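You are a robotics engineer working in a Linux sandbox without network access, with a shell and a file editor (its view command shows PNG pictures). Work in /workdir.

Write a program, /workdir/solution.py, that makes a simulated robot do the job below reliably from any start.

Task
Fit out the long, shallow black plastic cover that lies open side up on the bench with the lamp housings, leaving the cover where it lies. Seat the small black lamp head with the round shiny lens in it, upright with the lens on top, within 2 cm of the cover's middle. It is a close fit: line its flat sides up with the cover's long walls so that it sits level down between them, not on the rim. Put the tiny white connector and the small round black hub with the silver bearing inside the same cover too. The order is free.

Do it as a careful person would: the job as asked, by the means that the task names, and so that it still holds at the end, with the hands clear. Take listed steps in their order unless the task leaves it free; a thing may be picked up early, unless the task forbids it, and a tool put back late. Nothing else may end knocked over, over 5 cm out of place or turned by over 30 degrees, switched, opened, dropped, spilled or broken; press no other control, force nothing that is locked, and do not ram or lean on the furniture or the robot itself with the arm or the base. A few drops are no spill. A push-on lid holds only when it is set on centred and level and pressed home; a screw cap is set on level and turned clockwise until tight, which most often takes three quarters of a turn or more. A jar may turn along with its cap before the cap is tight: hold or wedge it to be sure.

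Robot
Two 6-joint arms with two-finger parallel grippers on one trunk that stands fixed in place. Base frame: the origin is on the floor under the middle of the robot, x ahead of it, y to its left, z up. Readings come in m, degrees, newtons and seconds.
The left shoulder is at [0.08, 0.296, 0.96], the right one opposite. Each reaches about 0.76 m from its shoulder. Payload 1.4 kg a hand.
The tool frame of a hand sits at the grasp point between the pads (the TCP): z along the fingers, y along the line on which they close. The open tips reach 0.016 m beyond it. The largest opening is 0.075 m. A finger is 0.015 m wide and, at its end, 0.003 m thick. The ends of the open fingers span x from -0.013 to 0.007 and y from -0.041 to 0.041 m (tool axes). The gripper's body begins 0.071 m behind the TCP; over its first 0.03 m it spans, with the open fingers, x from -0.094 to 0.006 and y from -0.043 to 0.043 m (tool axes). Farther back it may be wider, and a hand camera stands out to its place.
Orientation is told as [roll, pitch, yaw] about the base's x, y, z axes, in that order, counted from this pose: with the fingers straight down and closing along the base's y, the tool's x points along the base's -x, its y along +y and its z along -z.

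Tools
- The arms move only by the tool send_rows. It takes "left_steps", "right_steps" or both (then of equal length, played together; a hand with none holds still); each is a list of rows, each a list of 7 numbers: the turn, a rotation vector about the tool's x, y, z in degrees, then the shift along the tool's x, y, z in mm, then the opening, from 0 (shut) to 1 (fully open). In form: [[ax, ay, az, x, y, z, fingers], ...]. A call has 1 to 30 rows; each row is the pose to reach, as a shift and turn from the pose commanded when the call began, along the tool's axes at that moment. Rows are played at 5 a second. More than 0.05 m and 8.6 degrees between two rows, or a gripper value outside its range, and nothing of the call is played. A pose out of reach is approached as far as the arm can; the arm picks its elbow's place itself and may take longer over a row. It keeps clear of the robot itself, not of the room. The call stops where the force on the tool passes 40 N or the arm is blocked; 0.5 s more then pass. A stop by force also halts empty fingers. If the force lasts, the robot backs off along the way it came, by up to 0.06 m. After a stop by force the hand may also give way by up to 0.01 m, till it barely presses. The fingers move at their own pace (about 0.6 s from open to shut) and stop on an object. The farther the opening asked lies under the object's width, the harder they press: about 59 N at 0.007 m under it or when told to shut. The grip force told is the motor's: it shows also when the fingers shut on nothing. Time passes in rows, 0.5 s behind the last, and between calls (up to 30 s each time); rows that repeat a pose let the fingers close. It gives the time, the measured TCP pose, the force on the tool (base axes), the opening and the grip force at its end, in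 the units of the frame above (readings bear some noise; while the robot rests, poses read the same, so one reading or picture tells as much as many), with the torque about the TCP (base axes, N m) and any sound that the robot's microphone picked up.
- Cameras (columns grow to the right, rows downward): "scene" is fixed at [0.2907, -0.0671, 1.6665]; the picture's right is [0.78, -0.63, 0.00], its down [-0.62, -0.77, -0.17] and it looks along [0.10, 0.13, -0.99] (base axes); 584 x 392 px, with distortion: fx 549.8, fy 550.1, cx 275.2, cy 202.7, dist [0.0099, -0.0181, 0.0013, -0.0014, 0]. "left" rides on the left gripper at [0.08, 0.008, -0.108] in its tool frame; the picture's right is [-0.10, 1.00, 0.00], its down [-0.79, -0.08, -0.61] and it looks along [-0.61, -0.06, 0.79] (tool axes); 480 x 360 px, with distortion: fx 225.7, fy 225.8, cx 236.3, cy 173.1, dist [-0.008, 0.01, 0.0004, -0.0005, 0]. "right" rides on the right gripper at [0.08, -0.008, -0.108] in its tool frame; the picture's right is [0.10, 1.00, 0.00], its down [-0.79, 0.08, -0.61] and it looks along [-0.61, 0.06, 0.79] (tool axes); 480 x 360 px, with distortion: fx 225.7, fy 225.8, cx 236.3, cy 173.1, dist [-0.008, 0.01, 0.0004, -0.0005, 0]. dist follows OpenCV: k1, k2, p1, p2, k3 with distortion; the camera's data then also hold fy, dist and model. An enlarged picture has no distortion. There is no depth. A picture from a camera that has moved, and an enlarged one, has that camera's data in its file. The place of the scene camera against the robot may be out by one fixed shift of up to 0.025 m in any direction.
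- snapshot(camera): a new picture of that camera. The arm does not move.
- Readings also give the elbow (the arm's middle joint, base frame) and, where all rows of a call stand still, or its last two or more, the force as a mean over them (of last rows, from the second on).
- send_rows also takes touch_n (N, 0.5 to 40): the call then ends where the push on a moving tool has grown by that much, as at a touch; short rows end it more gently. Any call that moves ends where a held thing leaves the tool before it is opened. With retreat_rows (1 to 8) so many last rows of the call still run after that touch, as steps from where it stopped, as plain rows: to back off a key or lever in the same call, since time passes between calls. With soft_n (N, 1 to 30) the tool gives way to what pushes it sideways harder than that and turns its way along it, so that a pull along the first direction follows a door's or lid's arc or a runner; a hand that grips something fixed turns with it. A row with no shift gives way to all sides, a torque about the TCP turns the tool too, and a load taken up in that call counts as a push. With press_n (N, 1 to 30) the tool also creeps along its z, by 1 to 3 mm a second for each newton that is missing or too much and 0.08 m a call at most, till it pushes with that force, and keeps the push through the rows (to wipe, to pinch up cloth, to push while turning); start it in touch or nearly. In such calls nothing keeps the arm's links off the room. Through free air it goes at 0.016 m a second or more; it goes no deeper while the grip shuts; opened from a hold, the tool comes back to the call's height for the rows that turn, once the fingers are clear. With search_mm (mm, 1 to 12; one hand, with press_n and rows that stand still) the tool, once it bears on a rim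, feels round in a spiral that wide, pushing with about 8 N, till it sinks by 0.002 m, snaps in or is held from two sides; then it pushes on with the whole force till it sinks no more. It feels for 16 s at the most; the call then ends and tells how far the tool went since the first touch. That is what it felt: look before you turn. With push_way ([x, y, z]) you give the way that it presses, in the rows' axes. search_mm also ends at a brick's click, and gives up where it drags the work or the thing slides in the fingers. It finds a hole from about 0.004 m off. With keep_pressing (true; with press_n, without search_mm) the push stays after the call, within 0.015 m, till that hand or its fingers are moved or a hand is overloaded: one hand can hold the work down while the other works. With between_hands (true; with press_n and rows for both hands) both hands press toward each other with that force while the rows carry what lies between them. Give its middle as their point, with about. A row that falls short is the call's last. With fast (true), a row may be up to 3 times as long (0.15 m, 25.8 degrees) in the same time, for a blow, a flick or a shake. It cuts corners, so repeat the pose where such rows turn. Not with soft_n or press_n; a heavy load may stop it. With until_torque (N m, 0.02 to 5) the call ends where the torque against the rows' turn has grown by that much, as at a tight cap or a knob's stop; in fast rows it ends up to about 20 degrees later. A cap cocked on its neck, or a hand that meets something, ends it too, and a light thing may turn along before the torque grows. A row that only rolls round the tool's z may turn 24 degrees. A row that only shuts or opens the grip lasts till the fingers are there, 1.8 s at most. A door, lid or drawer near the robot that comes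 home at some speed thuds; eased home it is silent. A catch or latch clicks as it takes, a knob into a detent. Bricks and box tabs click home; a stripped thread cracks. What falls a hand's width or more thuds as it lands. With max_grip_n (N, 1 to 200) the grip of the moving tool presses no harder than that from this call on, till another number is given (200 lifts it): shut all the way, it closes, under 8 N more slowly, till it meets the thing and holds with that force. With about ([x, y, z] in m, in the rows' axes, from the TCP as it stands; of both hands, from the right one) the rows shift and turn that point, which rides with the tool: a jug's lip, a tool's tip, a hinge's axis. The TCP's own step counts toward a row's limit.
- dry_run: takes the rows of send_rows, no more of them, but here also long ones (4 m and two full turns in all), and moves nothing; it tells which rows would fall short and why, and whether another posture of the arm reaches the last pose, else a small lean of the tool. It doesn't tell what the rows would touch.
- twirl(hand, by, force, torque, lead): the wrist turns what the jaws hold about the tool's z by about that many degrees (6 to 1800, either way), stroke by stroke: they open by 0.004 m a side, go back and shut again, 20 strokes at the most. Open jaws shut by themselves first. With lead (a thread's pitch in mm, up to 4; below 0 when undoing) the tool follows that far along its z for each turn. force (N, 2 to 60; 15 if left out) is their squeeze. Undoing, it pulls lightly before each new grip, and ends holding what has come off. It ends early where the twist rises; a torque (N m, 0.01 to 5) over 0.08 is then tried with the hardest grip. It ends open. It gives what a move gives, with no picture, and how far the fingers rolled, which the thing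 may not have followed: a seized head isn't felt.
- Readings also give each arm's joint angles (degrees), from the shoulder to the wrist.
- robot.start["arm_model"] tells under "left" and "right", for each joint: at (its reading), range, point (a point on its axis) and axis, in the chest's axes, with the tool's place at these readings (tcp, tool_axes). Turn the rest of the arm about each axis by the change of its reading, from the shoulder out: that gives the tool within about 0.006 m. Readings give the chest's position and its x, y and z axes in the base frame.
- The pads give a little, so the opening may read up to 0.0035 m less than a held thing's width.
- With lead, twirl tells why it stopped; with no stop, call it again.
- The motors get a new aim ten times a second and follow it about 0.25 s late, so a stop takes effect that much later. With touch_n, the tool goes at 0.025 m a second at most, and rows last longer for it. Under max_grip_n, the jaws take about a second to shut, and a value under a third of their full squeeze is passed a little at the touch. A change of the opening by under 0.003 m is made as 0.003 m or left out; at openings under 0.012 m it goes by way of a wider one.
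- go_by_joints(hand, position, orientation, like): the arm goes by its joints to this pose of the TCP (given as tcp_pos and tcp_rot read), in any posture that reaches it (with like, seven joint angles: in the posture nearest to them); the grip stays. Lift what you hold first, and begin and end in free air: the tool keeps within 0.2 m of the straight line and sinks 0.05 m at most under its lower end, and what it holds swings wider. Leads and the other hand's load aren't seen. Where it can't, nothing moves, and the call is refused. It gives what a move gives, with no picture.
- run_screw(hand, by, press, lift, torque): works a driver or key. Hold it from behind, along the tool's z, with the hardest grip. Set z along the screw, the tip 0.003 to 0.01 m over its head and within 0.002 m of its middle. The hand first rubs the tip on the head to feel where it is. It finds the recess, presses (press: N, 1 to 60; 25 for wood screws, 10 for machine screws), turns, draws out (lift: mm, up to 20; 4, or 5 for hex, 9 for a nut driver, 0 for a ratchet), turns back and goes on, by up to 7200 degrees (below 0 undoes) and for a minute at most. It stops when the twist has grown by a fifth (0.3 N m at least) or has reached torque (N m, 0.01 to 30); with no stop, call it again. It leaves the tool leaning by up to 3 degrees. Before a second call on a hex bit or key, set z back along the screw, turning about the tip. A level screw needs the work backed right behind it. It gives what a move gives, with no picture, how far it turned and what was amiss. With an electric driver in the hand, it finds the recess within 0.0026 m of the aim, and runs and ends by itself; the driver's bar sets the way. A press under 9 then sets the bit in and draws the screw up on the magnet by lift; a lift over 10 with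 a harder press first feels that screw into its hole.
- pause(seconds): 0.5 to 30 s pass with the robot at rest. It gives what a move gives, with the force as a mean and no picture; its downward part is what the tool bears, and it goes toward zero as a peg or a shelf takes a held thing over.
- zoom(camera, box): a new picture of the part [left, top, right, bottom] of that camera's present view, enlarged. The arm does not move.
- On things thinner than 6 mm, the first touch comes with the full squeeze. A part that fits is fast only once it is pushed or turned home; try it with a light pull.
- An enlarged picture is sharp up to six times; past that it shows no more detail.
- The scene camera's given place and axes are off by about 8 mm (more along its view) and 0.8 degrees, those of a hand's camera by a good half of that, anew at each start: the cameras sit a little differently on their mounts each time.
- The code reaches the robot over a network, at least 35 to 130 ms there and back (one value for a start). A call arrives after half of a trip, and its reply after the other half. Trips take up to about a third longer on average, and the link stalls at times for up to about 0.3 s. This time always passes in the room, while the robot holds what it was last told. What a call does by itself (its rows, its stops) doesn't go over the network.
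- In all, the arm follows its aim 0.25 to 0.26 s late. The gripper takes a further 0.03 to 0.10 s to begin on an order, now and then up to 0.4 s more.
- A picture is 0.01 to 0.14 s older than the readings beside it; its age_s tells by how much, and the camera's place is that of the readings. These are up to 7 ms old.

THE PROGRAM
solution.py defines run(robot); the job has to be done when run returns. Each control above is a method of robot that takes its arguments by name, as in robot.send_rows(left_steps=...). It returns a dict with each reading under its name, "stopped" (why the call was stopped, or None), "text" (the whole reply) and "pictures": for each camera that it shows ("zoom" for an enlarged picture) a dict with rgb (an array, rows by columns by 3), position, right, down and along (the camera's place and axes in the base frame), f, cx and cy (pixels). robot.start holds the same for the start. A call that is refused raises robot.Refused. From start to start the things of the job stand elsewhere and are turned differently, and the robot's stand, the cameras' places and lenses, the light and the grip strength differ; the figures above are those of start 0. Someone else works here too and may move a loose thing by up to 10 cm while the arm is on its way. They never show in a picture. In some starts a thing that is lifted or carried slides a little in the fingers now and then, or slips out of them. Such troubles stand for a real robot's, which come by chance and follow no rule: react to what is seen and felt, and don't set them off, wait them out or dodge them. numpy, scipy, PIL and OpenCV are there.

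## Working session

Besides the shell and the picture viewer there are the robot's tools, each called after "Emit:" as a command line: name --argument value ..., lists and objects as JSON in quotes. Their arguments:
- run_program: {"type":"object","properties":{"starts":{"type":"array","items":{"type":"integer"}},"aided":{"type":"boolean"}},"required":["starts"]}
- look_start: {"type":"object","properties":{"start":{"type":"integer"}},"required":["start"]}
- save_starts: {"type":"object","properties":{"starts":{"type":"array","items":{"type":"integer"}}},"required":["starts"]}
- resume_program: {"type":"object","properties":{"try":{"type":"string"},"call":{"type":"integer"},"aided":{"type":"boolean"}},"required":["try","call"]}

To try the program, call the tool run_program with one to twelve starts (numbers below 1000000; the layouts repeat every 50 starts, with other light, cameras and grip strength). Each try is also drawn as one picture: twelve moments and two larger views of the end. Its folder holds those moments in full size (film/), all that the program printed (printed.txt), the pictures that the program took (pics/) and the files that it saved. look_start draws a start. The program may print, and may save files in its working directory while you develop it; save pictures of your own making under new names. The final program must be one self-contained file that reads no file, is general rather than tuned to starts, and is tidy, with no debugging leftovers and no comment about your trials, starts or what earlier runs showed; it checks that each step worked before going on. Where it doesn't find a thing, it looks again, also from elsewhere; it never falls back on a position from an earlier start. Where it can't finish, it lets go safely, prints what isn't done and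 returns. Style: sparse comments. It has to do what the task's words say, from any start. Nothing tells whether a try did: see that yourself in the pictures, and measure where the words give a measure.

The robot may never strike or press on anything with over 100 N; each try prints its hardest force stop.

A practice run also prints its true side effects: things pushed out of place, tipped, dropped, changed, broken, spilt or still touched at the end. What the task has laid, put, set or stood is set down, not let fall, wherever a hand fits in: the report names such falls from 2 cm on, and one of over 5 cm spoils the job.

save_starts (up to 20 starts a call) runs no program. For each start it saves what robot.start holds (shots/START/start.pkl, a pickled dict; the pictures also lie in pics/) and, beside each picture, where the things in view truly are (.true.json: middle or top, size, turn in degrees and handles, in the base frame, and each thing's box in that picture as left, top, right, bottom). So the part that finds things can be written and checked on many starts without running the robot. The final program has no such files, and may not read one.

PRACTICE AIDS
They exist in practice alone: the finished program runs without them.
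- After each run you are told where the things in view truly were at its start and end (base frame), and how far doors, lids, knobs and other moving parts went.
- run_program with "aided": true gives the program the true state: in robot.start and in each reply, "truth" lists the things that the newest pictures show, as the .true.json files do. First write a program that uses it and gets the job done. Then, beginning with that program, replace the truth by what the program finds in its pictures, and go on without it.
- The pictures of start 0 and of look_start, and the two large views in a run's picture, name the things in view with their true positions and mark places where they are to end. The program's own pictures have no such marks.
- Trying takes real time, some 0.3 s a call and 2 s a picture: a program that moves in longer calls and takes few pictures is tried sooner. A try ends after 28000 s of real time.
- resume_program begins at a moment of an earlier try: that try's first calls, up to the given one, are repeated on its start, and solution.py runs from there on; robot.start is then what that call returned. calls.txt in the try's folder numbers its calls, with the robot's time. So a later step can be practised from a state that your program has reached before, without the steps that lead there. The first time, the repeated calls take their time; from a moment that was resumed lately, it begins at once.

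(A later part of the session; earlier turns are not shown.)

```bash
cd /workdir && cat src/f_scene.py src/g_plan.py
```

```text
# ---------------------------------------------------------------- the scene

PARTS = ("connector", "hub", "lamp")
HEIGHT = {"connector": 6 * MM, "hub": 29 * MM, "lamp": 56 * MM}
ROUGHLY = {"cover": spread(yaw=2, across=3), "lamp": spread(yaw=10, across=2),
           "hub": spread(across=2), "connector": spread(yaw=12, across=1.5)}
NEARLY = {"cover": spread(yaw=1, across=2), "lamp": spread(yaw=2, across=2),
          "hub": spread(across=2), "connector": spread(yaw=4, across=1.5, height=1)}
CONVINCING = {"cover": 0.45, "lamp": 0.48, "hub": 0.44, "connector": 0.42}


def askew(name, tilt, height):
    """The uncertainty of a thing that may lie tilted, while the place of its top is known."""
    return recentred(spread(tilt=tilt, height=height), np.array([0, 0, -HEIGHT[name]]))


class Scene:
    """What lies where, in the scene camera's map."""

    def __init__(self, robot):
        self.robot, self.things, self.housings = robot, {}, Housings()
        self.bench = self.camera_rise = None
        self.homes, self.mishaps, self.level_enough = {}, [], 5 * DEG

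    def shapes(self, but=None):
        return [(SHAPES[name], T) for name, T in self.things.items() if name != but]

    def in_cover(self, T):
        return inverse(self.things["cover"]) @ T

    def is_inside(self, T):
        return "cover" in self.things and np.all(abs(self.in_cover(T)[:2, 3]) < (95 * MM, 30 * MM))

    def settled(self, name, T):
        """How a part comes to lie that is let go at T in the cover."""
        x, y, _ = self.in_cover(T)[:3, 3]
        if name == "hub" and x < 30 * MM:
            # It is too wide for the floor beside the rib, and leans on it.
            return self.things["cover"] @ pose(turn([-np.sign(y) * 18 * DEG, 0, 0]), (x, np.sign(y) * 11 * MM, 10 * MM))
        return raised(T, BENCH + {"connector": FLOOR, "hub": RING, "lamp": RIB}[name] - T[2, 3])

    def is_done(self, name):
        if name not in self.things or not self.is_inside(self.things[name]):
            return False
        T = self.in_cover(self.things[name])
        x, y, z = T[:3, 3]
        if name == "lamp":
            square = abs(wrapped(yaw_of(T), np.pi / 2)) < 7 * DEG
            return abs(x) < 17 * MM and abs(y) < 7 * MM and z < 18.5 * MM and tilt_of(T) < self.level_enough and square
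        # Until the lamp head is in, the others have to leave room for it.
        lamp_is_in = "lamp" in self.things and self.is_inside(self.things["lamp"])
        if name == "hub":
            return z < 21 * MM and abs(y) < 17 * MM and (lamp_is_in or not -37 * MM < x < 54 * MM)
        return z < 10 * MM and (lamp_is_in or abs(y) > 8 * MM or not -34 * MM < x < 48 * MM)

    def is_loose(self, name):
        """Whether a part lies in or on the cover, where it need not be level."""
        return name != "cover" and "cover" in self.things and np.all(
            abs(self.in_cover(self.things[name])[:2, 3]) < np.add((100 * MM, 35 * MM), GRIPS[name].width / 2 - 3 * MM))

    def leeway(self, name):
        """How far a thing may be from where it was last seen."""
        return NEARLY[name] + askew(name, 2, 1.5) if self.is_loose(name) else NEARLY[name]

    def track(self, view, name):
        """Looks for a thing where it was last."""
        T = self.things[name]
        if not self.is_loose(name):
            T = upright(*T[:2, 3], yaw_of(T))
        T, score = fit(view, name, T, self.leeway(name), self.shapes(but=name))
        if score > CONVINCING[name]:
            self.things[name] = T
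        elif not (name in PARTS and self.is_done(name) and self.is_screened(view, name)):
            del self.things[name]

    def find(self, view, name, hidden=()):
        """Looks for a thing on the mat as far as that is known, and then on the rest of the bench."""
        free = COARSE.seen(view, BENCH)
        if name != "cover":
            for shape, T in [*self.shapes(but="cover"), *hidden]:
                free &= ~grown(COARSE.project(view, view.silhouette(shape, T) > 0, BENCH + HEIGHT[name]), 1)
        near = grown(self.bench.mat, 35 if name == "cover" else 15)
        for area, caution in ((near, 0.0), (self.bench.outskirts & ~near, 0.12)):
            if (area & free).any():
                found = [fit(view, name, *self.supposed(view, name, T), [*self.shapes(), *hidden])
                         for T in guesses(view, name, area & free)]
                T, score = max(found, key=second, default=(None, 0.0))
                if score > CONVINCING[name] + caution:
                    self.things[name] = T
                    return

    def supposed(self, view, name, T):
        """The pose and doubt from which to fit a thing that seems to stand at T."""
        ray = np.r_[0, 0, 0, (T[:3, 3] - view.eye) / (view.eye[2] - BENCH)]
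        if self.camera_rise is None:
            return T, ROUGHLY[name] + np.outer(ray, ray) * (20 * MM) ** 2
        if name == "cover" or not self.is_inside(T):
            return T, ROUGHLY[name]
        return self.settled(name, shifted(T, -ray[3:] * (FLOOR if name == "connector" else RIB))), ROUGHLY[name] + askew(name, 8, 2)

    def missing(self):
        return [name for name in SHAPES if name not in self.things]

    def survey(self):
        view = mosaic(self.robot, "scene", 3)
        if self.camera_rise is None:
            # The cover's known size tells how high the camera truly hangs.
            self.bench = Bench(view)
            self.find(view, "cover")
            self.camera_rise = BENCH - self.things["cover"][2, 3] if self.things else 0.0
        view.T = raised(view.T, self.camera_rise)
        self.bench = Bench(view)
        for name in SHAPES:
            if name in self.things:
                self.track(view, name)
        for name in self.missing():
            self.find(view, name)
        covered = sum((view.silhouette(*part) for part in self.shapes()), np.zeros(view.size[::-1], np.uint8))
        self.bench.leave_out(grown(COARSE.project(view, covered > 0, BENCH), 2))
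        self.housings.add(view, self.bench, covered > 0)

    def is_screened(self, view, name):
        corners = apply(self.things[name], SHAPES[name].solids[-1])
        hidden = [shape.hides(T, corners, view.eye) for shape, T in self.shapes(but=name)]
        return np.any(hidden) or not view.shows(corners).all()


# ---------------------------------------------------------------- planning

Plan = namedtuple("Plan", "cost arm name hold onto spot via height")
LEANS = np.arange(5, 56, 5) * DEG
FINGERTIP = np.array([6, 0, 16]) * MM
HOVER, OVER_RIM, OVER_LAMP = 100 * MM, 38 * MM, 74 * MM
FOOTPRINTS = {"lamp": [(oblong(28, 28, 4), 56 * MM)], "hub": [(circle(20), 8 * MM), (circle(15), 29 * MM)],
              "connector": [(oblong(9, 6), 6 * MM)]}
# Spots in the cover: x, y and height in mm, and how much is against each.
SPOTS = {"hub": [(-44, 9, 13, 0), (-44, -9, 13, 0), (60, 0, 17, 12)],
         "connector": [(x, y, z, cost + 1.5 * (z > 3)) for x, cost in [(-49, 0), (-80, 1), (-15, 1.5), (25, 1.5)]
                       for y in (-17, 17) for z in (3, 12)]}


def hand_balls(opening):
    """Balls (x, y, z, radius) in the tool frame that fill the fingers, the gripper and the camera."""
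    finger = [(3, 1.5, 13, 2), (-6, 2, 12, 2), (2, 3, 0, 4), (-12, 3, 0, 4), (0, 5, -14, 6), (-22, 5, -14, 6),
              (-2, 8, -32, 9), (-40, 8, -32, 9), (-6, 12, -52, 13), (-35, 12, -52, 13), (-65, 12, -52, 13)]
    body = [(x, y, -92, 26) for x in (-20, -70) for y in (-40, 0, 40)]
    body += [(-44, 0, -130, 45), (-44, 0, -180, 62), (80, 0, -108, 22), (45, 0, -118, 20)]
    return np.array([(x, side * (y + opening / MM / 2), z, r) for x, y, z, r in finger for side in (-1, 1)] + body) * MM


def backed_off(arm, T, height):
    """Straight up until the fingers are clear, then also toward the shoulder."""
    azimuth, back = arm.azimuth_of(T), 0.5 * max(0.0, height - 45 * MM)
    return shifted(T, (-back * np.cos(azimuth), -back * np.sin(azimuth), height))


def grasp(name, T, heading, lean):
    heading, behind = heading - yaw_of(T), (7 - 10 * lean) * MM
    tip = np.array([-behind * np.cos(heading), -behind * np.sin(heading), GRIPS[name].tips])
    return T @ tool_pose(tip, heading, lean) @ pose(position=-FINGERTIP)


def crowding(gap):
    return np.inf if gap < 1 * MM else 2 * (3 * MM / gap) ** 2


class Planner:
    """Picks the hand, the grasp, the spot and the way for one part."""

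    def __init__(self, scene, name):
        self.scene, self.name, self.grip = scene, name, GRIPS[name]
        cover = scene.things["cover"]
        walls = COARSE.outline(cover, oblong(99, 34, 20, 4)) & ~COARSE.outline(cover, oblong(96, 31, 17, 4))
        bosses = COARSE.outline(cover, circle(19, 60)) & ~COARSE.outline(cover, circle(16, 60))
        bosses |= COARSE.outline(cover, circle(4, -70))
        masks = [(walls, RIM), (bosses, RING), (COARSE.outline(cover, oblong(50, 0, x=-15)), RIB)]
        masks += [(grown(scene.housings.mask, 8), 0.21), (scene.bench.coloured, 21 * MM)]
        masks += [(COARSE.outline(T, outline), top + T[2, 3] - BENCH) for other, T in scene.things.items()
                  if other not in (name, "cover") for outline, top in FOOTPRINTS[other]]
        self.gaps = np.dstack([gaps_to(mask) for mask, _ in masks])
        self.tops = BENCH + np.array([top for _, top in masks])
        self.corners = np.insert(np.concatenate(SHAPES[name].solids), 3, 0, axis=1)

    def gap(self, balls, poses, with_cover=True):
        points = np.array([apply(T, balls[:, :3]) for T in poses])
        across, above = COARSE.read(self.gaps, points), points[..., 2:] - self.tops
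        gaps = np.where(across > 0, np.hypot(across, np.maximum(above, 0)), above)[..., 0 if with_cover else 3:].min(-1)
        gaps = np.where(balls[:, 3] > 15 * MM, np.minimum(gaps, points[..., 2] - BENCH), gaps)
        return (gaps - balls[:, 3]).min()

    def effort(self, arm, tool, opening):
        """The cost of bringing the hand to a pose and away from it."""
        way = [backed_off(arm, tool, height) for height in (0, 15 * MM, 45 * MM, HOVER)]
        hardest = arm.strain(tool)
        if hardest > 1.1:
            return np.inf
        way += [between(way[-1], arm.station(arm.azimuth_of(tool)), share) for share in (0.25, 0.5)]
        hardest = max(hardest, arm.strain(way[2]) - 0.2)
        camera = tool @ arm.mount
        rays = np.array([(u, v, 1) for u in np.linspace(-0.9, 0.9, 7) for v in (-0.7, -0.5, -0.3)]) @ camera[:3, :3].T
        ground = camera[:3, 3] + rays * (BENCH - camera[2, 3]) / np.minimum(rays[:, 2:], -0.01)
        blind = max(0.0, 1 - 2 * COARSE.read(self.scene.bench.usable, ground).mean())
        failed = sum(distance(T, tool) < 25 * MM and np.linalg.norm(turn_between(T, tool)) < 12 * DEG for T in self.scene.mishaps)
        return 2 * hardest**2 + crowding(self.gap(hand_balls(opening), way)) + blind**2 + failed

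    def headings(self, arm, T, square):
        if square:
            return yaw_of(T) + np.arange(4) * np.pi / 2
        return arm.azimuth_of(T) + np.arange(-75, 76, 15) * DEG

    def pickup(self, arm, T, lean):
        """The best grasp with that lean, and its cost."""
        options = []
        for k, heading in enumerate(self.headings(arm, T, self.name != "hub")):
            tool = grasp(self.name, T, heading, lean)
            cost = self.effort(arm, tool, self.grip.opening)
            if self.name == "connector":
                cost += 2.5 * (k % 2) + (lean / (25 * DEG)) ** 2
            options.append((cost, tool))
        return min(options, key=first)

    def seats(self):
        """Places in the cover, each with its cost."""
        scene = self.scene
        if self.name == "lamp":
            hub = scene.in_cover(scene.things["hub"])[0, 3] / MM if scene.is_done("hub") else -44
            spots = [(np.clip((hub + 60) / 2, 0, 10) if hub < 0 else 0, 0, RIB / MM, 0)]
        else:
            spots = SPOTS[self.name]
        if self.name == "hub" and scene.is_done("connector"):
            # The hub is not to lie on the connector.
            beneath = scene.in_cover(scene.things["connector"])[:2, 3] / MM
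            spots = [(x, y, z, cost + 4 * (np.hypot(*beneath - (x, y)) < 20)) for x, y, z, cost in spots]
        return [(cost, scene.things["cover"] @ upright(x * MM, y * MM, 0, z * MM)) for x, y, z, cost in spots]

    def stopovers(self, arms):
        """Free places on the mat from which the cover is easier to reach."""
        inland, found = shrunk(self.scene.bench.mat, 20), []
        for x in np.arange(0.34, 0.56, 0.03):
            for y in np.arange(-0.12, 0.2, 0.03):
                T = upright(x, y, 0)
                if COARSE.read(inland, T[:3, 3]) and distance(T, self.scene.things[self.name]) > 0.06:
                    hard = sum(arm.strain(grasp(self.name, T, arm.azimuth_of(T), 30 * DEG)) ** 2 for arm in arms)
                    near = crowding((self.gap(self.corners, [T]) - 15 * MM) / 5)
                    found.append((np.inf if self.scene.is_inside(T) else hard + near + distance(T, self.scene.things["cover"]), T))
        return sorted(found, key=first)[:6]

    def landings(self, arm, lean, places, hold_of):
        for cost, T in places:
            for heading in self.headings(arm, T, self.name == "lamp"):
                tool = grasp(self.name, T, heading, lean)
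                effort = self.effort(arm, tool, self.grip.width + self.grip.release)
                if np.isfinite(effort):
                    snug = self.gap(self.corners, [tool @ hold_of], with_cover=self.name == "connector") + 3 * MM
                    yield cost + effort + crowding(snug), tool

    def way(self, arm, start, end, hold):
        """The cheapest way of carrying the part: its cost, a pose on the way, and the height."""
        sideways = np.cross(end[:3, 3] - start[:3, 3], (0, 0, 1)) / (distance(start, end) + 1e-6)
        balls, options = hand_balls(self.grip.width), []
        for height in (OVER_RIM, OVER_LAMP):
            ends = [raised(T, BENCH + height - (T @ inverse(hold))[2, 3]) for T in (start, end)]
            for share, offset in [(0.5, 0)] + [(s, o) for s in (0.2, 0.5, 0.8) for o in (-0.12, -0.06, 0.06, 0.12)]:
                via = shifted(between(*ends, share), offset * sideways)
                tools = list(steps_along([ends[0], via, ends[1]], 20 * MM, 15 * DEG))
                loads = [T @ inverse(hold) for T in tools]
                gap = min(self.gap(balls, tools), self.gap(self.corners, loads))
                off_mat = 1 - COARSE.read(self.scene.bench.mat, [T[:3, 3] for T in loads]).mean()
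                cost = crowding(gap / 2) + arm.strain(via) ** 2 + 3 * abs(offset) + 3 * off_mat + 2.5 * (height > OVER_RIM)
                options.append((cost, via @ inverse(hold), height))
        return min(options, key=first)

    def best(self, arms, thing, places, onto):
        pairs = []
        for arm in arms:
            pickups = [self.pickup(arm, thing, lean) for lean in LEANS]
            for lean, pickup in zip(LEANS, pickups):
                # Only the connector need not stay level on its way.
                effort, start = min(pickups, key=first) if self.name == "connector" else pickup
                if np.isfinite(effort):
                    ends = sorted(self.landings(arm, lean, places, inverse(start) @ thing), key=first)
                    pairs += [(effort + cost + ((lean / DEG - 22) / 22) ** 2, arm, start, end) for cost, end in ends[:2]]
        plans = []
        for cost, arm, start, end in sorted(pairs, key=first)[:6]:
            if not plans or cost < min(plan.cost for plan in plans) - 0.4:
                hold = inverse(thing) @ start
                toil, via, height = self.way(arm, start, end, hold)
                spot = end @ inverse(hold)
                plans.append(Plan(cost + toil, arm, self.name, hold, onto, self.scene.in_cover(spot) if onto else spot, via, height))
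        return min((plan for plan in plans if np.isfinite(plan.cost)), key=lambda plan: plan.cost, default=None)


def next_plan(scene, arms, names):
    """The first part that is easy to bring in; else the least hard step, perhaps only to a stopover."""
    plans = []
    for name in names:
        planner, thing = Planner(scene, name), scene.things[name]
        # Once it is seated, the lamp head is in the way of the other parts.
        early = 10 * (name == "lamp" and len(names) > 1)
        direct = planner.best(arms, thing, planner.seats(), "cover")
        if direct:
            plans.append((direct.cost + early, direct))
        if not direct or direct.cost > 5:
            relay = planner.best(arms, thing, planner.stopovers(arms), None)
            onward = relay and planner.best(arms, relay.spot, planner.seats(), "cover")
            if onward:
                plans.append((relay.cost + onward.cost + 2 + early, relay))
        if plans and min(cost for cost, _ in plans) < 8:
            break
    return min(plans, key=first, default=(0, None))[1]
```

```bash
cd /workdir && cat src/h_job.py src/z_debug.py
```

```text
# ---------------------------------------------------------------- the job

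TO_WALL, OFF_WALL = 7 * MM, 4 * DEG
# The height from which a part may be let go in the cover.
LOW_ENOUGH = {"connector": 16 * MM, "hub": 20 * MM, "lamp": 18.5 * MM}


class Errand:
    """One part taken by one hand to one place."""

    def __init__(self, scene, plan):
        self.scene, self.plan, self.arm, self.name = scene, plan, plan.arm, plan.name
        self.grip, self.surveyed, self.origin = GRIPS[plan.name], dict(scene.things), None

    def look(self, landmark=None, insist=False):
        """Corrects the hand's pose, the load's seat in it and the landmark's place from one picture."""
        view = self.arm.look(self.scene.bench, self.scene.shapes())
        if landmark:
            leeway = spread(yaw=0.3, across=0.6) if landmark == "cover" else self.scene.leeway(landmark)
            seen = self.sight(view, landmark, self.surveyed[landmark], [leeway, leeway + spread(yaw=1, across=2 if landmark == "cover" else 6)])
            if (insist or landmark != "cover") and not seen:
                raise Setback(f"the {landmark} is not where it was")
        if self.arm.load:
            self.check_load(view, spread(across=1, height=4), gain=0.1)

    def sight(self, view, name, T, leeways):
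        """Looks for a thing near T, and farther from it unless it is plainly there."""
        near = view if name == "cover" else close_up(self.arm.robot, self.arm.hand, view, SHAPES[name], T, 20 * MM)
        doubt, fits = recentred(view.doubt, T[:3, 3] - view.eye), []
        for leeway in leeways:
            seen, score = fit(near, name, T, leeway + doubt, self.arm.in_the_way() + self.scene.shapes(but=name))
            fits.append((score - 0.04 * len(fits), seen, leeway))
            if score > 0.62:
                break
        score, seen, leeway = max(fits, key=first)
        if score < CONVINCING[name]:
            return False
        # The surprise is shared between the thing and the camera, by how unsure each was.
        surprise = np.r_[turn_between(T, seen), seen[:3, 3] - T[:3, 3]]
        self.scene.things[name] = nudged(T, leeway @ np.linalg.solve(leeway + doubt, surprise))
        view.T = self.scene.things[name] @ inverse(seen) @ view.T
        self.arm.correct(view.T @ inverse(self.arm.mount))
        return True

    def check_load(self, view, sliding, gain):
        """Follows the load where it has clearly slid in the fingers."""
        arm, T = self.arm, self.arm.pose @ self.arm.grip
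        near = close_up(arm.robot, arm.hand, view, SHAPES[self.name], T, 12 * MM)
        (_, still), (seen, slid) = (fit(near, self.name, T, cov, arm.in_the_way()[:1])
                                    for cov in (spread(across=0.4, height=0.4), sliding))
        if slid > max(still + gain, CONVINCING[self.name] + 0.1):
            arm.grip = inverse(arm.pose) @ seen

    @property
    def point(self):
        """The point of the hand that has to get to the goal: the load's foot, or else the fingertips."""
        return self.arm.grip[:3, 3] if self.arm.load else FINGERTIP

    def miss(self, goal):
        return apply(goal(), self.point) - apply(self.arm.pose, self.point)

    def steer(self, goal, landmark, within, above=4 * MM):
        """Moves to a goal that each look may change, until the hand is there or a little above."""
        for attempt in range(7):
            miss, askew = self.miss(goal), np.linalg.norm(turn_between(goal(), self.arm.pose))
            aside, patience = np.hypot(*miss[:2]), 1 + attempt / 6
            if aside > 6 * MM or askew > 2.5 * DEG or not -above * patience < miss[2] < 4 * MM * patience:
                self.arm.follow([goal()], free=attempt == 0)
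            elif aside > within * patience:
                self.arm.trim(self.point, miss)
            else:
                return
            self.look(landmark)
        raise Setback(f"the {self.arm.hand} hand does not get to its place")

    def sink(self, goal, landmark):
        """Lowers the hand to a goal at which it rests on something. Tells how far above it stays."""
        for push in (1.5 * MM, 4 * MM):
            self.arm.follow([shifted(self.arm.pose, self.miss(goal) - (0, 0, push))], GENTLE, free=False)
            self.look(landmark)
            if self.miss(goal)[2] > -1.5 * MM:
                break
        return -self.miss(goal)[2]

    def pick_up(self):
        arm, name, things = self.arm, self.name, self.scene.things

        def goal(height=0.0):
            return lambda: backed_off(arm, things[name] @ self.plan.hold, height)

        arm.swing_to(arm.azimuth_of(goal()()))
        lengthwise = name == "connector" and abs(self.plan.hold[0, 1]) > 0.7
        opening = self.grip.opening + 7 * MM * lengthwise
        arm.set_jaws(opening)
        self.look()
        arm.follow([goal(HOVER)()], BRISK)
        self.look(name)
        self.steer(goal(HEIGHT[name] - self.grip.tips + 15 * MM), name, 2.5 * MM, above=10 * MM)
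        if self.grip.tips:
            self.steer(goal(), name, 2 * MM)
        else:
            self.steer(goal(5 * MM), name, 1.2 * MM, above=3 * MM)
            if self.sink(goal(), name) > 4.5 * MM:
                raise Setback(f"the fingers do not get down to the {name}")
            arm.relax()
            # Fingers that shut fast would flick it away.
            for force in (2, 6):
                arm.set_jaws(0, max_grip_n=force)
        arm.set_jaws(0, max_grip_n=self.grip.force)
        if not self.grip.sound[0] < arm.opening < self.grip.sound[1]:
            arm.set_jaws(opening)
            raise Setback(f"the fingers get no sound grip on the {name}")
        # The closing fingers square and centre the part.
        self.origin = things.pop(name)
        arm.load, arm.grip = name, pose(self.plan.hold[:3, :3].T, (inverse(arm.pose) @ self.origin)[:3, 3] * (1, 0, 1))
        if not self.scene.is_inside(self.origin):
            self.scene.homes[name] = self.origin
        self.check_load(arm.look(self.scene.bench, self.scene.shapes()), spread(across=2.5, height=0.5), gain=0.04)

    def carry(self, start, end):
        """Lifts the load clear and brings it over the end, watching it on the way."""
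        path = [raised(T, BENCH + self.plan.height - T[2, 3]) for T in (start, self.plan.via, end)]
        for T in [path[0], *steps_along(path, 90 * MM, 45 * DEG)]:
            self.arm.follow([T @ inverse(self.arm.grip)])
            self.look()

    def bringing(self, spot, shift=(0, 0, 0)):
        """The goal of the hand that has its load at a spot."""
        return lambda: shifted(spot(), shift) @ inverse(self.arm.grip)

    def set_on_bench(self, T):
        self.steer(self.bringing(lambda: T, (0, 0, 15 * MM)), None, 4 * MM, above=15 * MM)
        self.sink(self.bringing(lambda: T), None)

    def set_in_cover(self):
        def at(spot, shift=(0, 0, 0)):
            return self.bringing(lambda: self.scene.things["cover"] @ shifted(spot, shift))

        def height():
            return (self.arm.pose @ self.arm.grip)[2, 3] - BENCH

        self.look("cover", insist=True)
        spot, side = self.plan.spot, np.zeros(3)
        if self.name == "lamp":
            # On the narrow rib it stays level only against a long wall, toward which it tips a little.
            side[1] = -np.sign(self.scene.things["cover"][:3, 1] @ (self.arm.pose[:3, 3] - arm_base(self.arm.hand)))
            spot = nudged(spot, (side[1] * OFF_WALL, 0, 0, 0, 0, 0))
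        goal = at(spot, side * TO_WALL)
        for _ in range(3):
            self.steer(at(spot, (0, 0, RIM + 10 * MM - spot[2, 3])), "cover", 1.2 * MM, above=10 * MM)
            inside = at(spot, (0, 0, RING - spot[2, 3]))
            self.arm.follow([shifted(self.arm.pose, self.miss(inside))], GENTLE, free=False)
            self.look("cover")
            self.adjust(goal if height() < RIM - 1.5 * MM else inside)
            self.sink(goal if height() < RIM - 1.5 * MM else at(spot), "cover")
            if height() < max(LOW_ENOUGH[self.name], spot[2, 3] + 3 * MM):
                if self.name == "lamp":
                    self.adjust(goal)
                return
        raise Setback(f"the {self.name} does not go down into its place")

    def adjust(self, goal):
        if np.hypot(*self.miss(goal)[:2]) > 1.5 * MM:
            self.arm.trim(self.point, self.miss(goal))
            self.look("cover")

    def let_go(self):
        arm = self.arm
        self.scene.things[self.name] = arm.pose @ arm.grip
        arm.load = None
        if self.name != "lamp":
            arm.relax()
        arm.set_jaws(arm.opening + self.grip.release)

    def run(self):
        plan = self.plan
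        self.pick_up()
        if plan.onto:
            self.carry(self.origin, self.scene.things[plan.onto] @ plan.spot)
            self.set_in_cover()
        else:
            self.carry(self.origin, plan.spot)
            self.set_on_bench(plan.spot)
        self.let_go()

    def give_up(self):
        """Takes a part that is still in the hand back to its place on the bench, or at least sets it down."""
        arm = self.arm
        self.scene.mishaps.append(arm.pose)
        with noting_trouble(arm.robot):
            if arm.load and self.name in self.scene.homes:
                home = upright(*self.scene.homes[self.name][:2, 3], yaw_of(self.origin))
                self.carry(arm.pose @ arm.grip, home)
                self.set_on_bench(home)
                self.let_go()
        with noting_trouble(arm.robot):
            if arm.load:
                here = arm.pose @ arm.grip
                self.sink(self.bringing(lambda: here, (0, 0, BENCH - here[2, 3])), None)
        if arm.load:
            self.let_go()

    def withdraw(self):
        arm, scene, name = self.arm, self.scene, self.name
        for _ in range(3):
            with noting_trouble(arm.robot):
                if arm.pose[2, 3] < BENCH + 0.1:
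                    arm.follow([backed_off(arm, arm.pose, height) for height in (45 * MM, 70 * MM)])
                    if name in scene.things and self.origin is not None and scene.is_inside(scene.things[name]):
                        scene.things[name] = scene.settled(name, scene.things[name])
                        leeways = [NEARLY[name] + spread(tilt=k, across=k, height=k / 2) for k in (3, 7)]
                        self.sight(arm.look(scene.bench, scene.shapes()), name, scene.things[name], leeways)
                return arm.park()


@contextmanager
def noting_trouble(robot):
    try:
        yield
    except (Setback, robot.Refused) as trouble:
        print(trouble)


class Job:
    def __init__(self, robot):
        self.robot, self.scene, self.arms = robot, Scene(robot), [Arm(robot, hand) for hand in SIDE]

    def left_to_do(self):
        return [name for name in PARTS if not self.scene.is_done(name)]

    def look_round(self, azimuths):
        """Sees the housings, and whatever the scene camera missed, from above the bench."""
        scene = self.scene
        for arm in self.arms:
            for azimuth in azimuths:
                arm.swing_to(azimuth * DEG * -SIDE[arm.hand])
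                view = arm.look(scene.bench, scene.shapes())
                scene.housings.add(view, scene.bench, arm.hidden_in(view, scene.shapes()))
                if scene.missing():
                    sharp = mosaic(self.robot, arm.hand, 2)
                    sharp.T = view.T
                    for name in scene.missing():
                        scene.find(sharp, name, arm.in_the_way())
            arm.park()

    def prepare(self):
        for arm in self.arms:
            arm.park()
            arm.calibrate()
        self.scene.survey()
        self.look_round((10, 40))

    def take_step(self):
        if self.scene.missing():
            self.look_round((-15, 10, 35, 55))
        names = [name for name in self.left_to_do() if name in self.scene.things]
        plan = next_plan(self.scene, self.arms, names) if "cover" in self.scene.things else None
        if plan is None:
            return False
        errand = Errand(self.scene, plan)
        try:
            errand.run()
        except (Setback, self.robot.Refused) as trouble:
            print(trouble)
            errand.give_up()
        errand.withdraw()
        self.scene.survey()
        if plan.name == "lamp" and self.scene.is_inside(self.scene.things.get("lamp", pose())):
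            # Seating it anew seldom gets it much more level, so each round asks a little less.
            self.scene.level_enough = min(self.scene.level_enough + 1.5 * DEG, 10 * DEG)
        return True


def run(robot):
    job = Job(robot)
    with noting_trouble(robot):
        job.prepare()
        for _ in range(12):
            if not job.left_to_do() or not job.take_step():
                break
    print("not done: " + ", ".join(job.left_to_do()) if job.left_to_do() else "done")




# ================================================================ DEBUG (not in the final program)
import pickle, time, traceback
np.set_printoptions(suppress=True, precision=1, linewidth=200)
_LOG = open("log.txt", "w"); _PICS = []; _STATE = {"t": 0, "truth": {}}
_NAMES = {'black yoke cover': 'cover', 'lamp head': 'lamp', 'red-dot spindle hub': 'hub', 'dropped connector': 'connector', 'insulating tape': 'tape'}
def log(*a):
    _LOG.write("%6.1f " % _STATE["t"] + " ".join(str(x) for x in a) + "\n"); _LOG.flush()
def ps(T):
    return "%s r%s" % (T[:3, 3] * 1000 - [0, 0, 750], Rotation.from_matrix(T[:3, :3]).as_euler("xyz", degrees=True))
def ts(T):
    return "%s r%s" % (T[:3, 3] * 1000 - [0, 0, 750], np.degrees(angles_of(T)))
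def _keep(view, items, label):
    im = (255 * (np.clip(view.rgb[:, :, ::-1], 0, 255) / 255.) ** 0.7).astype(np.uint8).copy()
    _PICS.append(dict(label=label, jpg=cv2.imencode(".jpg", np.clip(view.rgb[:, :, ::-1], 0, 255).astype(np.uint8), [1, 95])[1], f=view.f, centre=view.centre, T=view.T, doubt=view.doubt, times=view.times, items=items))
    return len(_PICS) - 1
class _Robot:
    def __init__(s, r): s._r = r
    def __getattr__(s, n):
        f = getattr(s._r, n)
        if not callable(f) or n == "Refused": return f
        def g(**k):
            r = f(**k)
            _STATE["t"] = r.get("t", _STATE["t"]); _STATE["last"] = r; _STATE["calls"] = _STATE.get("calls", 0) + 1
            for t in r.get("truth", []) or []:
                if t["name"] in _NAMES: _STATE["truth"][_NAMES[t["name"]]] = t
            if r.get("stopped"): log("STOPPED", r["stopped"])
            if r.get("sound") or r.get("sounds"): log("SOUND", r.get("sound"), r.get("sounds"))
            return r
        return g
def _tr(name):
    t = _STATE["truth"].get(name)
    if t is None: return ""
    c = _STATE["truth"].get("cover"); rel = ""
    if c and name != "cover":
        p = apply(inverse(upright(*c["centre"][:2], c["yaw"] * DEG)), t["centre"]) * 1000
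        if abs(p[0]) < 110 and abs(p[1]) < 45: rel = " rel %s" % p
    return "| true %s yaw %s tilt %s z %s%s" % (np.array(t["centre"][:2]) * 1000, t["yaw"], t["tilt"], np.array(t["foot_top_z"]) * 1000 - 750, rel)
def _wrap(owner, name, after):
    f = owner[name] if isinstance(owner, dict) else getattr(owner, name)
    def g(*a, **k):
        r = f(*a, **k); after(r, *a, **k); return r
    if isinstance(owner, dict): owner[name] = g
    else: setattr(owner, name, g)
def _after_fit(r, view, name, T, cov, others=()):
    if _STATE.get("finding"):
        _STATE["finding"].append(round(float(r[1]), 2)); return
    k = _keep(view, [(name, T, r[0], cov)], "%s %.2f" % (name, r[1])) if view.times == 1 else -1
    if k >= 0: _PICS[k]["others"] = [(sh.solids, W) for sh, W in others]
    log("   fit #%d %s %.2f %s moved %s %s" % (k, name, r[1], ps(r[0]), (r[0][:3, 3] - T[:3, 3]) * 1000, _tr(name)))
_wrap(globals(), "fit", _after_fit)
_find = Scene.find
def _dfind(s, view, name, *a, **k):
    _STATE["finding"] = [0]; _find(s, view, name, *a, **k); r = s.things.get(name)
    log("  find", name, sorted(_STATE["finding"])[::-1][:7], None if r is None else ps(r), _tr(name)); _STATE["finding"] = None
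    return r
Scene.find = _dfind
_wrap(globals(), "mosaic", lambda r, *a: log("mosaic #%d" % _keep(r, [], "mosaic")))
_locate = locate
def locate(view, bench, hidden):
    before = view.T; ok = _locate(view, bench, hidden)
    k = -1 if ok else _keep(view, [], "locate failed")
    log("  locate", ok, k, "shift", (view.T[:3, 3] - before[:3, 3]) * 1000, "turn", np.degrees(turn_between(before, view.T)), "sd", np.sqrt(np.diag(view.doubt)) / [DEG, DEG, DEG, MM, MM, MM])
    return ok
def _after_follow(r, arm, path, *a, **k):
    log(" move #%d" % _STATE["calls"], arm.hand[0], ts(path[-1]), "miss", (arm.pose[:3, 3] - path[-1][:3, 3]) * 1000, np.degrees(turn_between(path[-1], arm.pose)), "open %.1f" % (arm.opening * 1000), "F", _STATE["last"].get(arm.hand + "_wrist_force"))
_wrap(Arm, "follow", _after_follow)
_wrap(Arm, "trim", lambda r, arm, p, sh: log(" trim", sh * 1000))
_wrap(Arm, "set_jaws", lambda r, arm, o, **k: log(" jaws", o, arm.opening, _STATE["last"].get(arm.hand + "_finger_force")))
_wrap(Arm, "calibrate", lambda r, arm: log("calibrate", arm.hand, r, arm.mount[:3, 3] * 1000))
_wrap(Errand, "sink", lambda r, *a: log(" sink short %.1f" % (r * 1000)))
_wrap(Errand, "let_go", lambda r, e: log("LETGO", e.name, ps(raised(e.scene.in_cover(e.scene.things[e.name]), 0.75)), _tr(e.name)))
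_wrap(Errand, "check_load", lambda r, e, *a, **k: log("   grip", e.arm.grip[:3, 3] * 1000, "in cover", ps(raised(e.scene.in_cover(e.arm.pose @ e.arm.grip), 0.75))))
def _after_survey(r, s):
    log("survey", {n: bool(s.is_done(n)) for n in PARTS}, "rise", s.camera_rise)
    for n, T in s.things.items(): log("   ", n, ps(T), ps(raised(s.in_cover(T), 0.75)) if "cover" in s.things else "", _tr(n))
_wrap(Scene, "survey", _after_survey)
def _after_plan(p, scene, arms, *a):
    if p is None: return log("NO PLAN")
    G = scene.things[p.name] @ p.hold
    log("PLAN", p.name, p.arm.hand, "cost %.1f" % p.cost, ts(G), p.onto, p.spot[:3, 3] * 1000, "height", p.height, "via", p.via[:2, 3])
    _STATE.setdefault("maps", []).append(dict(things=dict(scene.things), housings=np.packbits(scene.housings.mask), mat=np.packbits(scene.bench.mat), usable=np.packbits(scene.bench.usable), coloured=np.packbits(scene.bench.coloured)))
_wrap(globals(), "next_plan", _after_plan)
_print = print
def print(*a):
    log("PRINT", *a); _print("%.0f" % _STATE["t"], *a)
_run = run
def run(robot):
    t0 = time.time()
    try:
        _run(_Robot(robot))
    except Exception:
        log(traceback.format_exc()); _print(traceback.format_exc()[-600:])
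    finally:
        for n in ("cover",) + PARTS: log("END", n, _tr(n))
        log("real", time.time() - t0, "calls", _STATE.get("calls"))
        pickle.dump(dict(pics=_PICS, maps=_STATE.get("maps")), open("log.pkl", "wb"))
```

Emit:
run_program --starts '[0,4]' --aided true

```text
start 0: the program ran to its end; ended at 356 s after 380 calls; force stops 0; side effects: none; picture: runs/019_start0/film.png
truly, at the start (base frame, m): lamp head middle [0.399, 0.064, 0.778], turned -99.0 degrees; black yoke cover middle [0.616, 0.008, 0.761], turned 133.0 degrees; dropped connector middle [0.316, 0.04, 0.753], turned 118.0 degrees; red-dot spindle hub middle [0.489, 0.156, 0.761], turned 139.0 degrees; insulating tape middle [0.382, 0.184, 0.759], turned 45.0 degrees; red-dot hub bearing middle [0.489, 0.156, 0.775], slid to 0.0 (shut 0.0, open 0.007); black lamp housing middle [0.713, 0.167, 0.845], turned 31.0 degrees; black lamp housing middle [0.63, 0.564, 0.845], turned 55.0 degrees
truly, at the end (base frame, m): lamp head middle [0.609, 0.005, 0.791], turned -137.0 degrees; black yoke cover middle [0.615, 0.007, 0.761], turned 133.0 degrees; dropped connector middle [0.637, -0.039, 0.757], turned 41.0 degrees; red-dot spindle hub middle [0.657, -0.018, 0.77], turned 176.0 degrees; insulating tape middle [0.382, 0.184, 0.759], turned 45.0 degrees
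truly, parts that move: red-dot hub bearing slides from 0 (shut) to 7 (open) mm: 0 at the start, 0 to 0 on the way, 0 at the end
216 the cover is not where it was
355 done

start 4: the program ran to its end; ended at 313 s after 305 calls; force stops 0; side effects: none; picture: runs/019_start4/film.png
truly, at the start (base frame, m): lamp head middle [0.455, 0.007, 0.778], turned -143.0 degrees; black yoke cover middle [0.511, -0.134, 0.761], turned -145.0 degrees; dropped connector middle [0.425, -0.047, 0.753], turned 145.0 degrees; red-dot spindle hub middle [0.553, 0.22, 0.761], turned 45.0 degrees; insulating tape middle [0.347, 0.148, 0.759], turned 45.0 degrees; red-dot hub bearing middle [0.553, 0.22, 0.775], slid to 0.0 (shut 0.0, open 0.007); black lamp housing middle [0.678, 0.131, 0.845], turned 31.0 degrees
truly, at the end (base frame, m): lamp head middle [0.504, -0.133, 0.791], turned -145.0 degrees; black yoke cover middle [0.511, -0.134, 0.761], turned -145.0 degrees; dropped connector middle [0.544, -0.092, 0.757], turned 127.0 degrees; red-dot spindle hub middle [0.556, -0.119, 0.77], turned 55.0 degrees
truly, parts that move: red-dot hub bearing slides from 0 (shut) to 7 (open) mm: 0 at the start, 0 to 0 on the way, 0 at the end
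93 the right hand does not get to its place
129 the connector is not where it was
312 done
```

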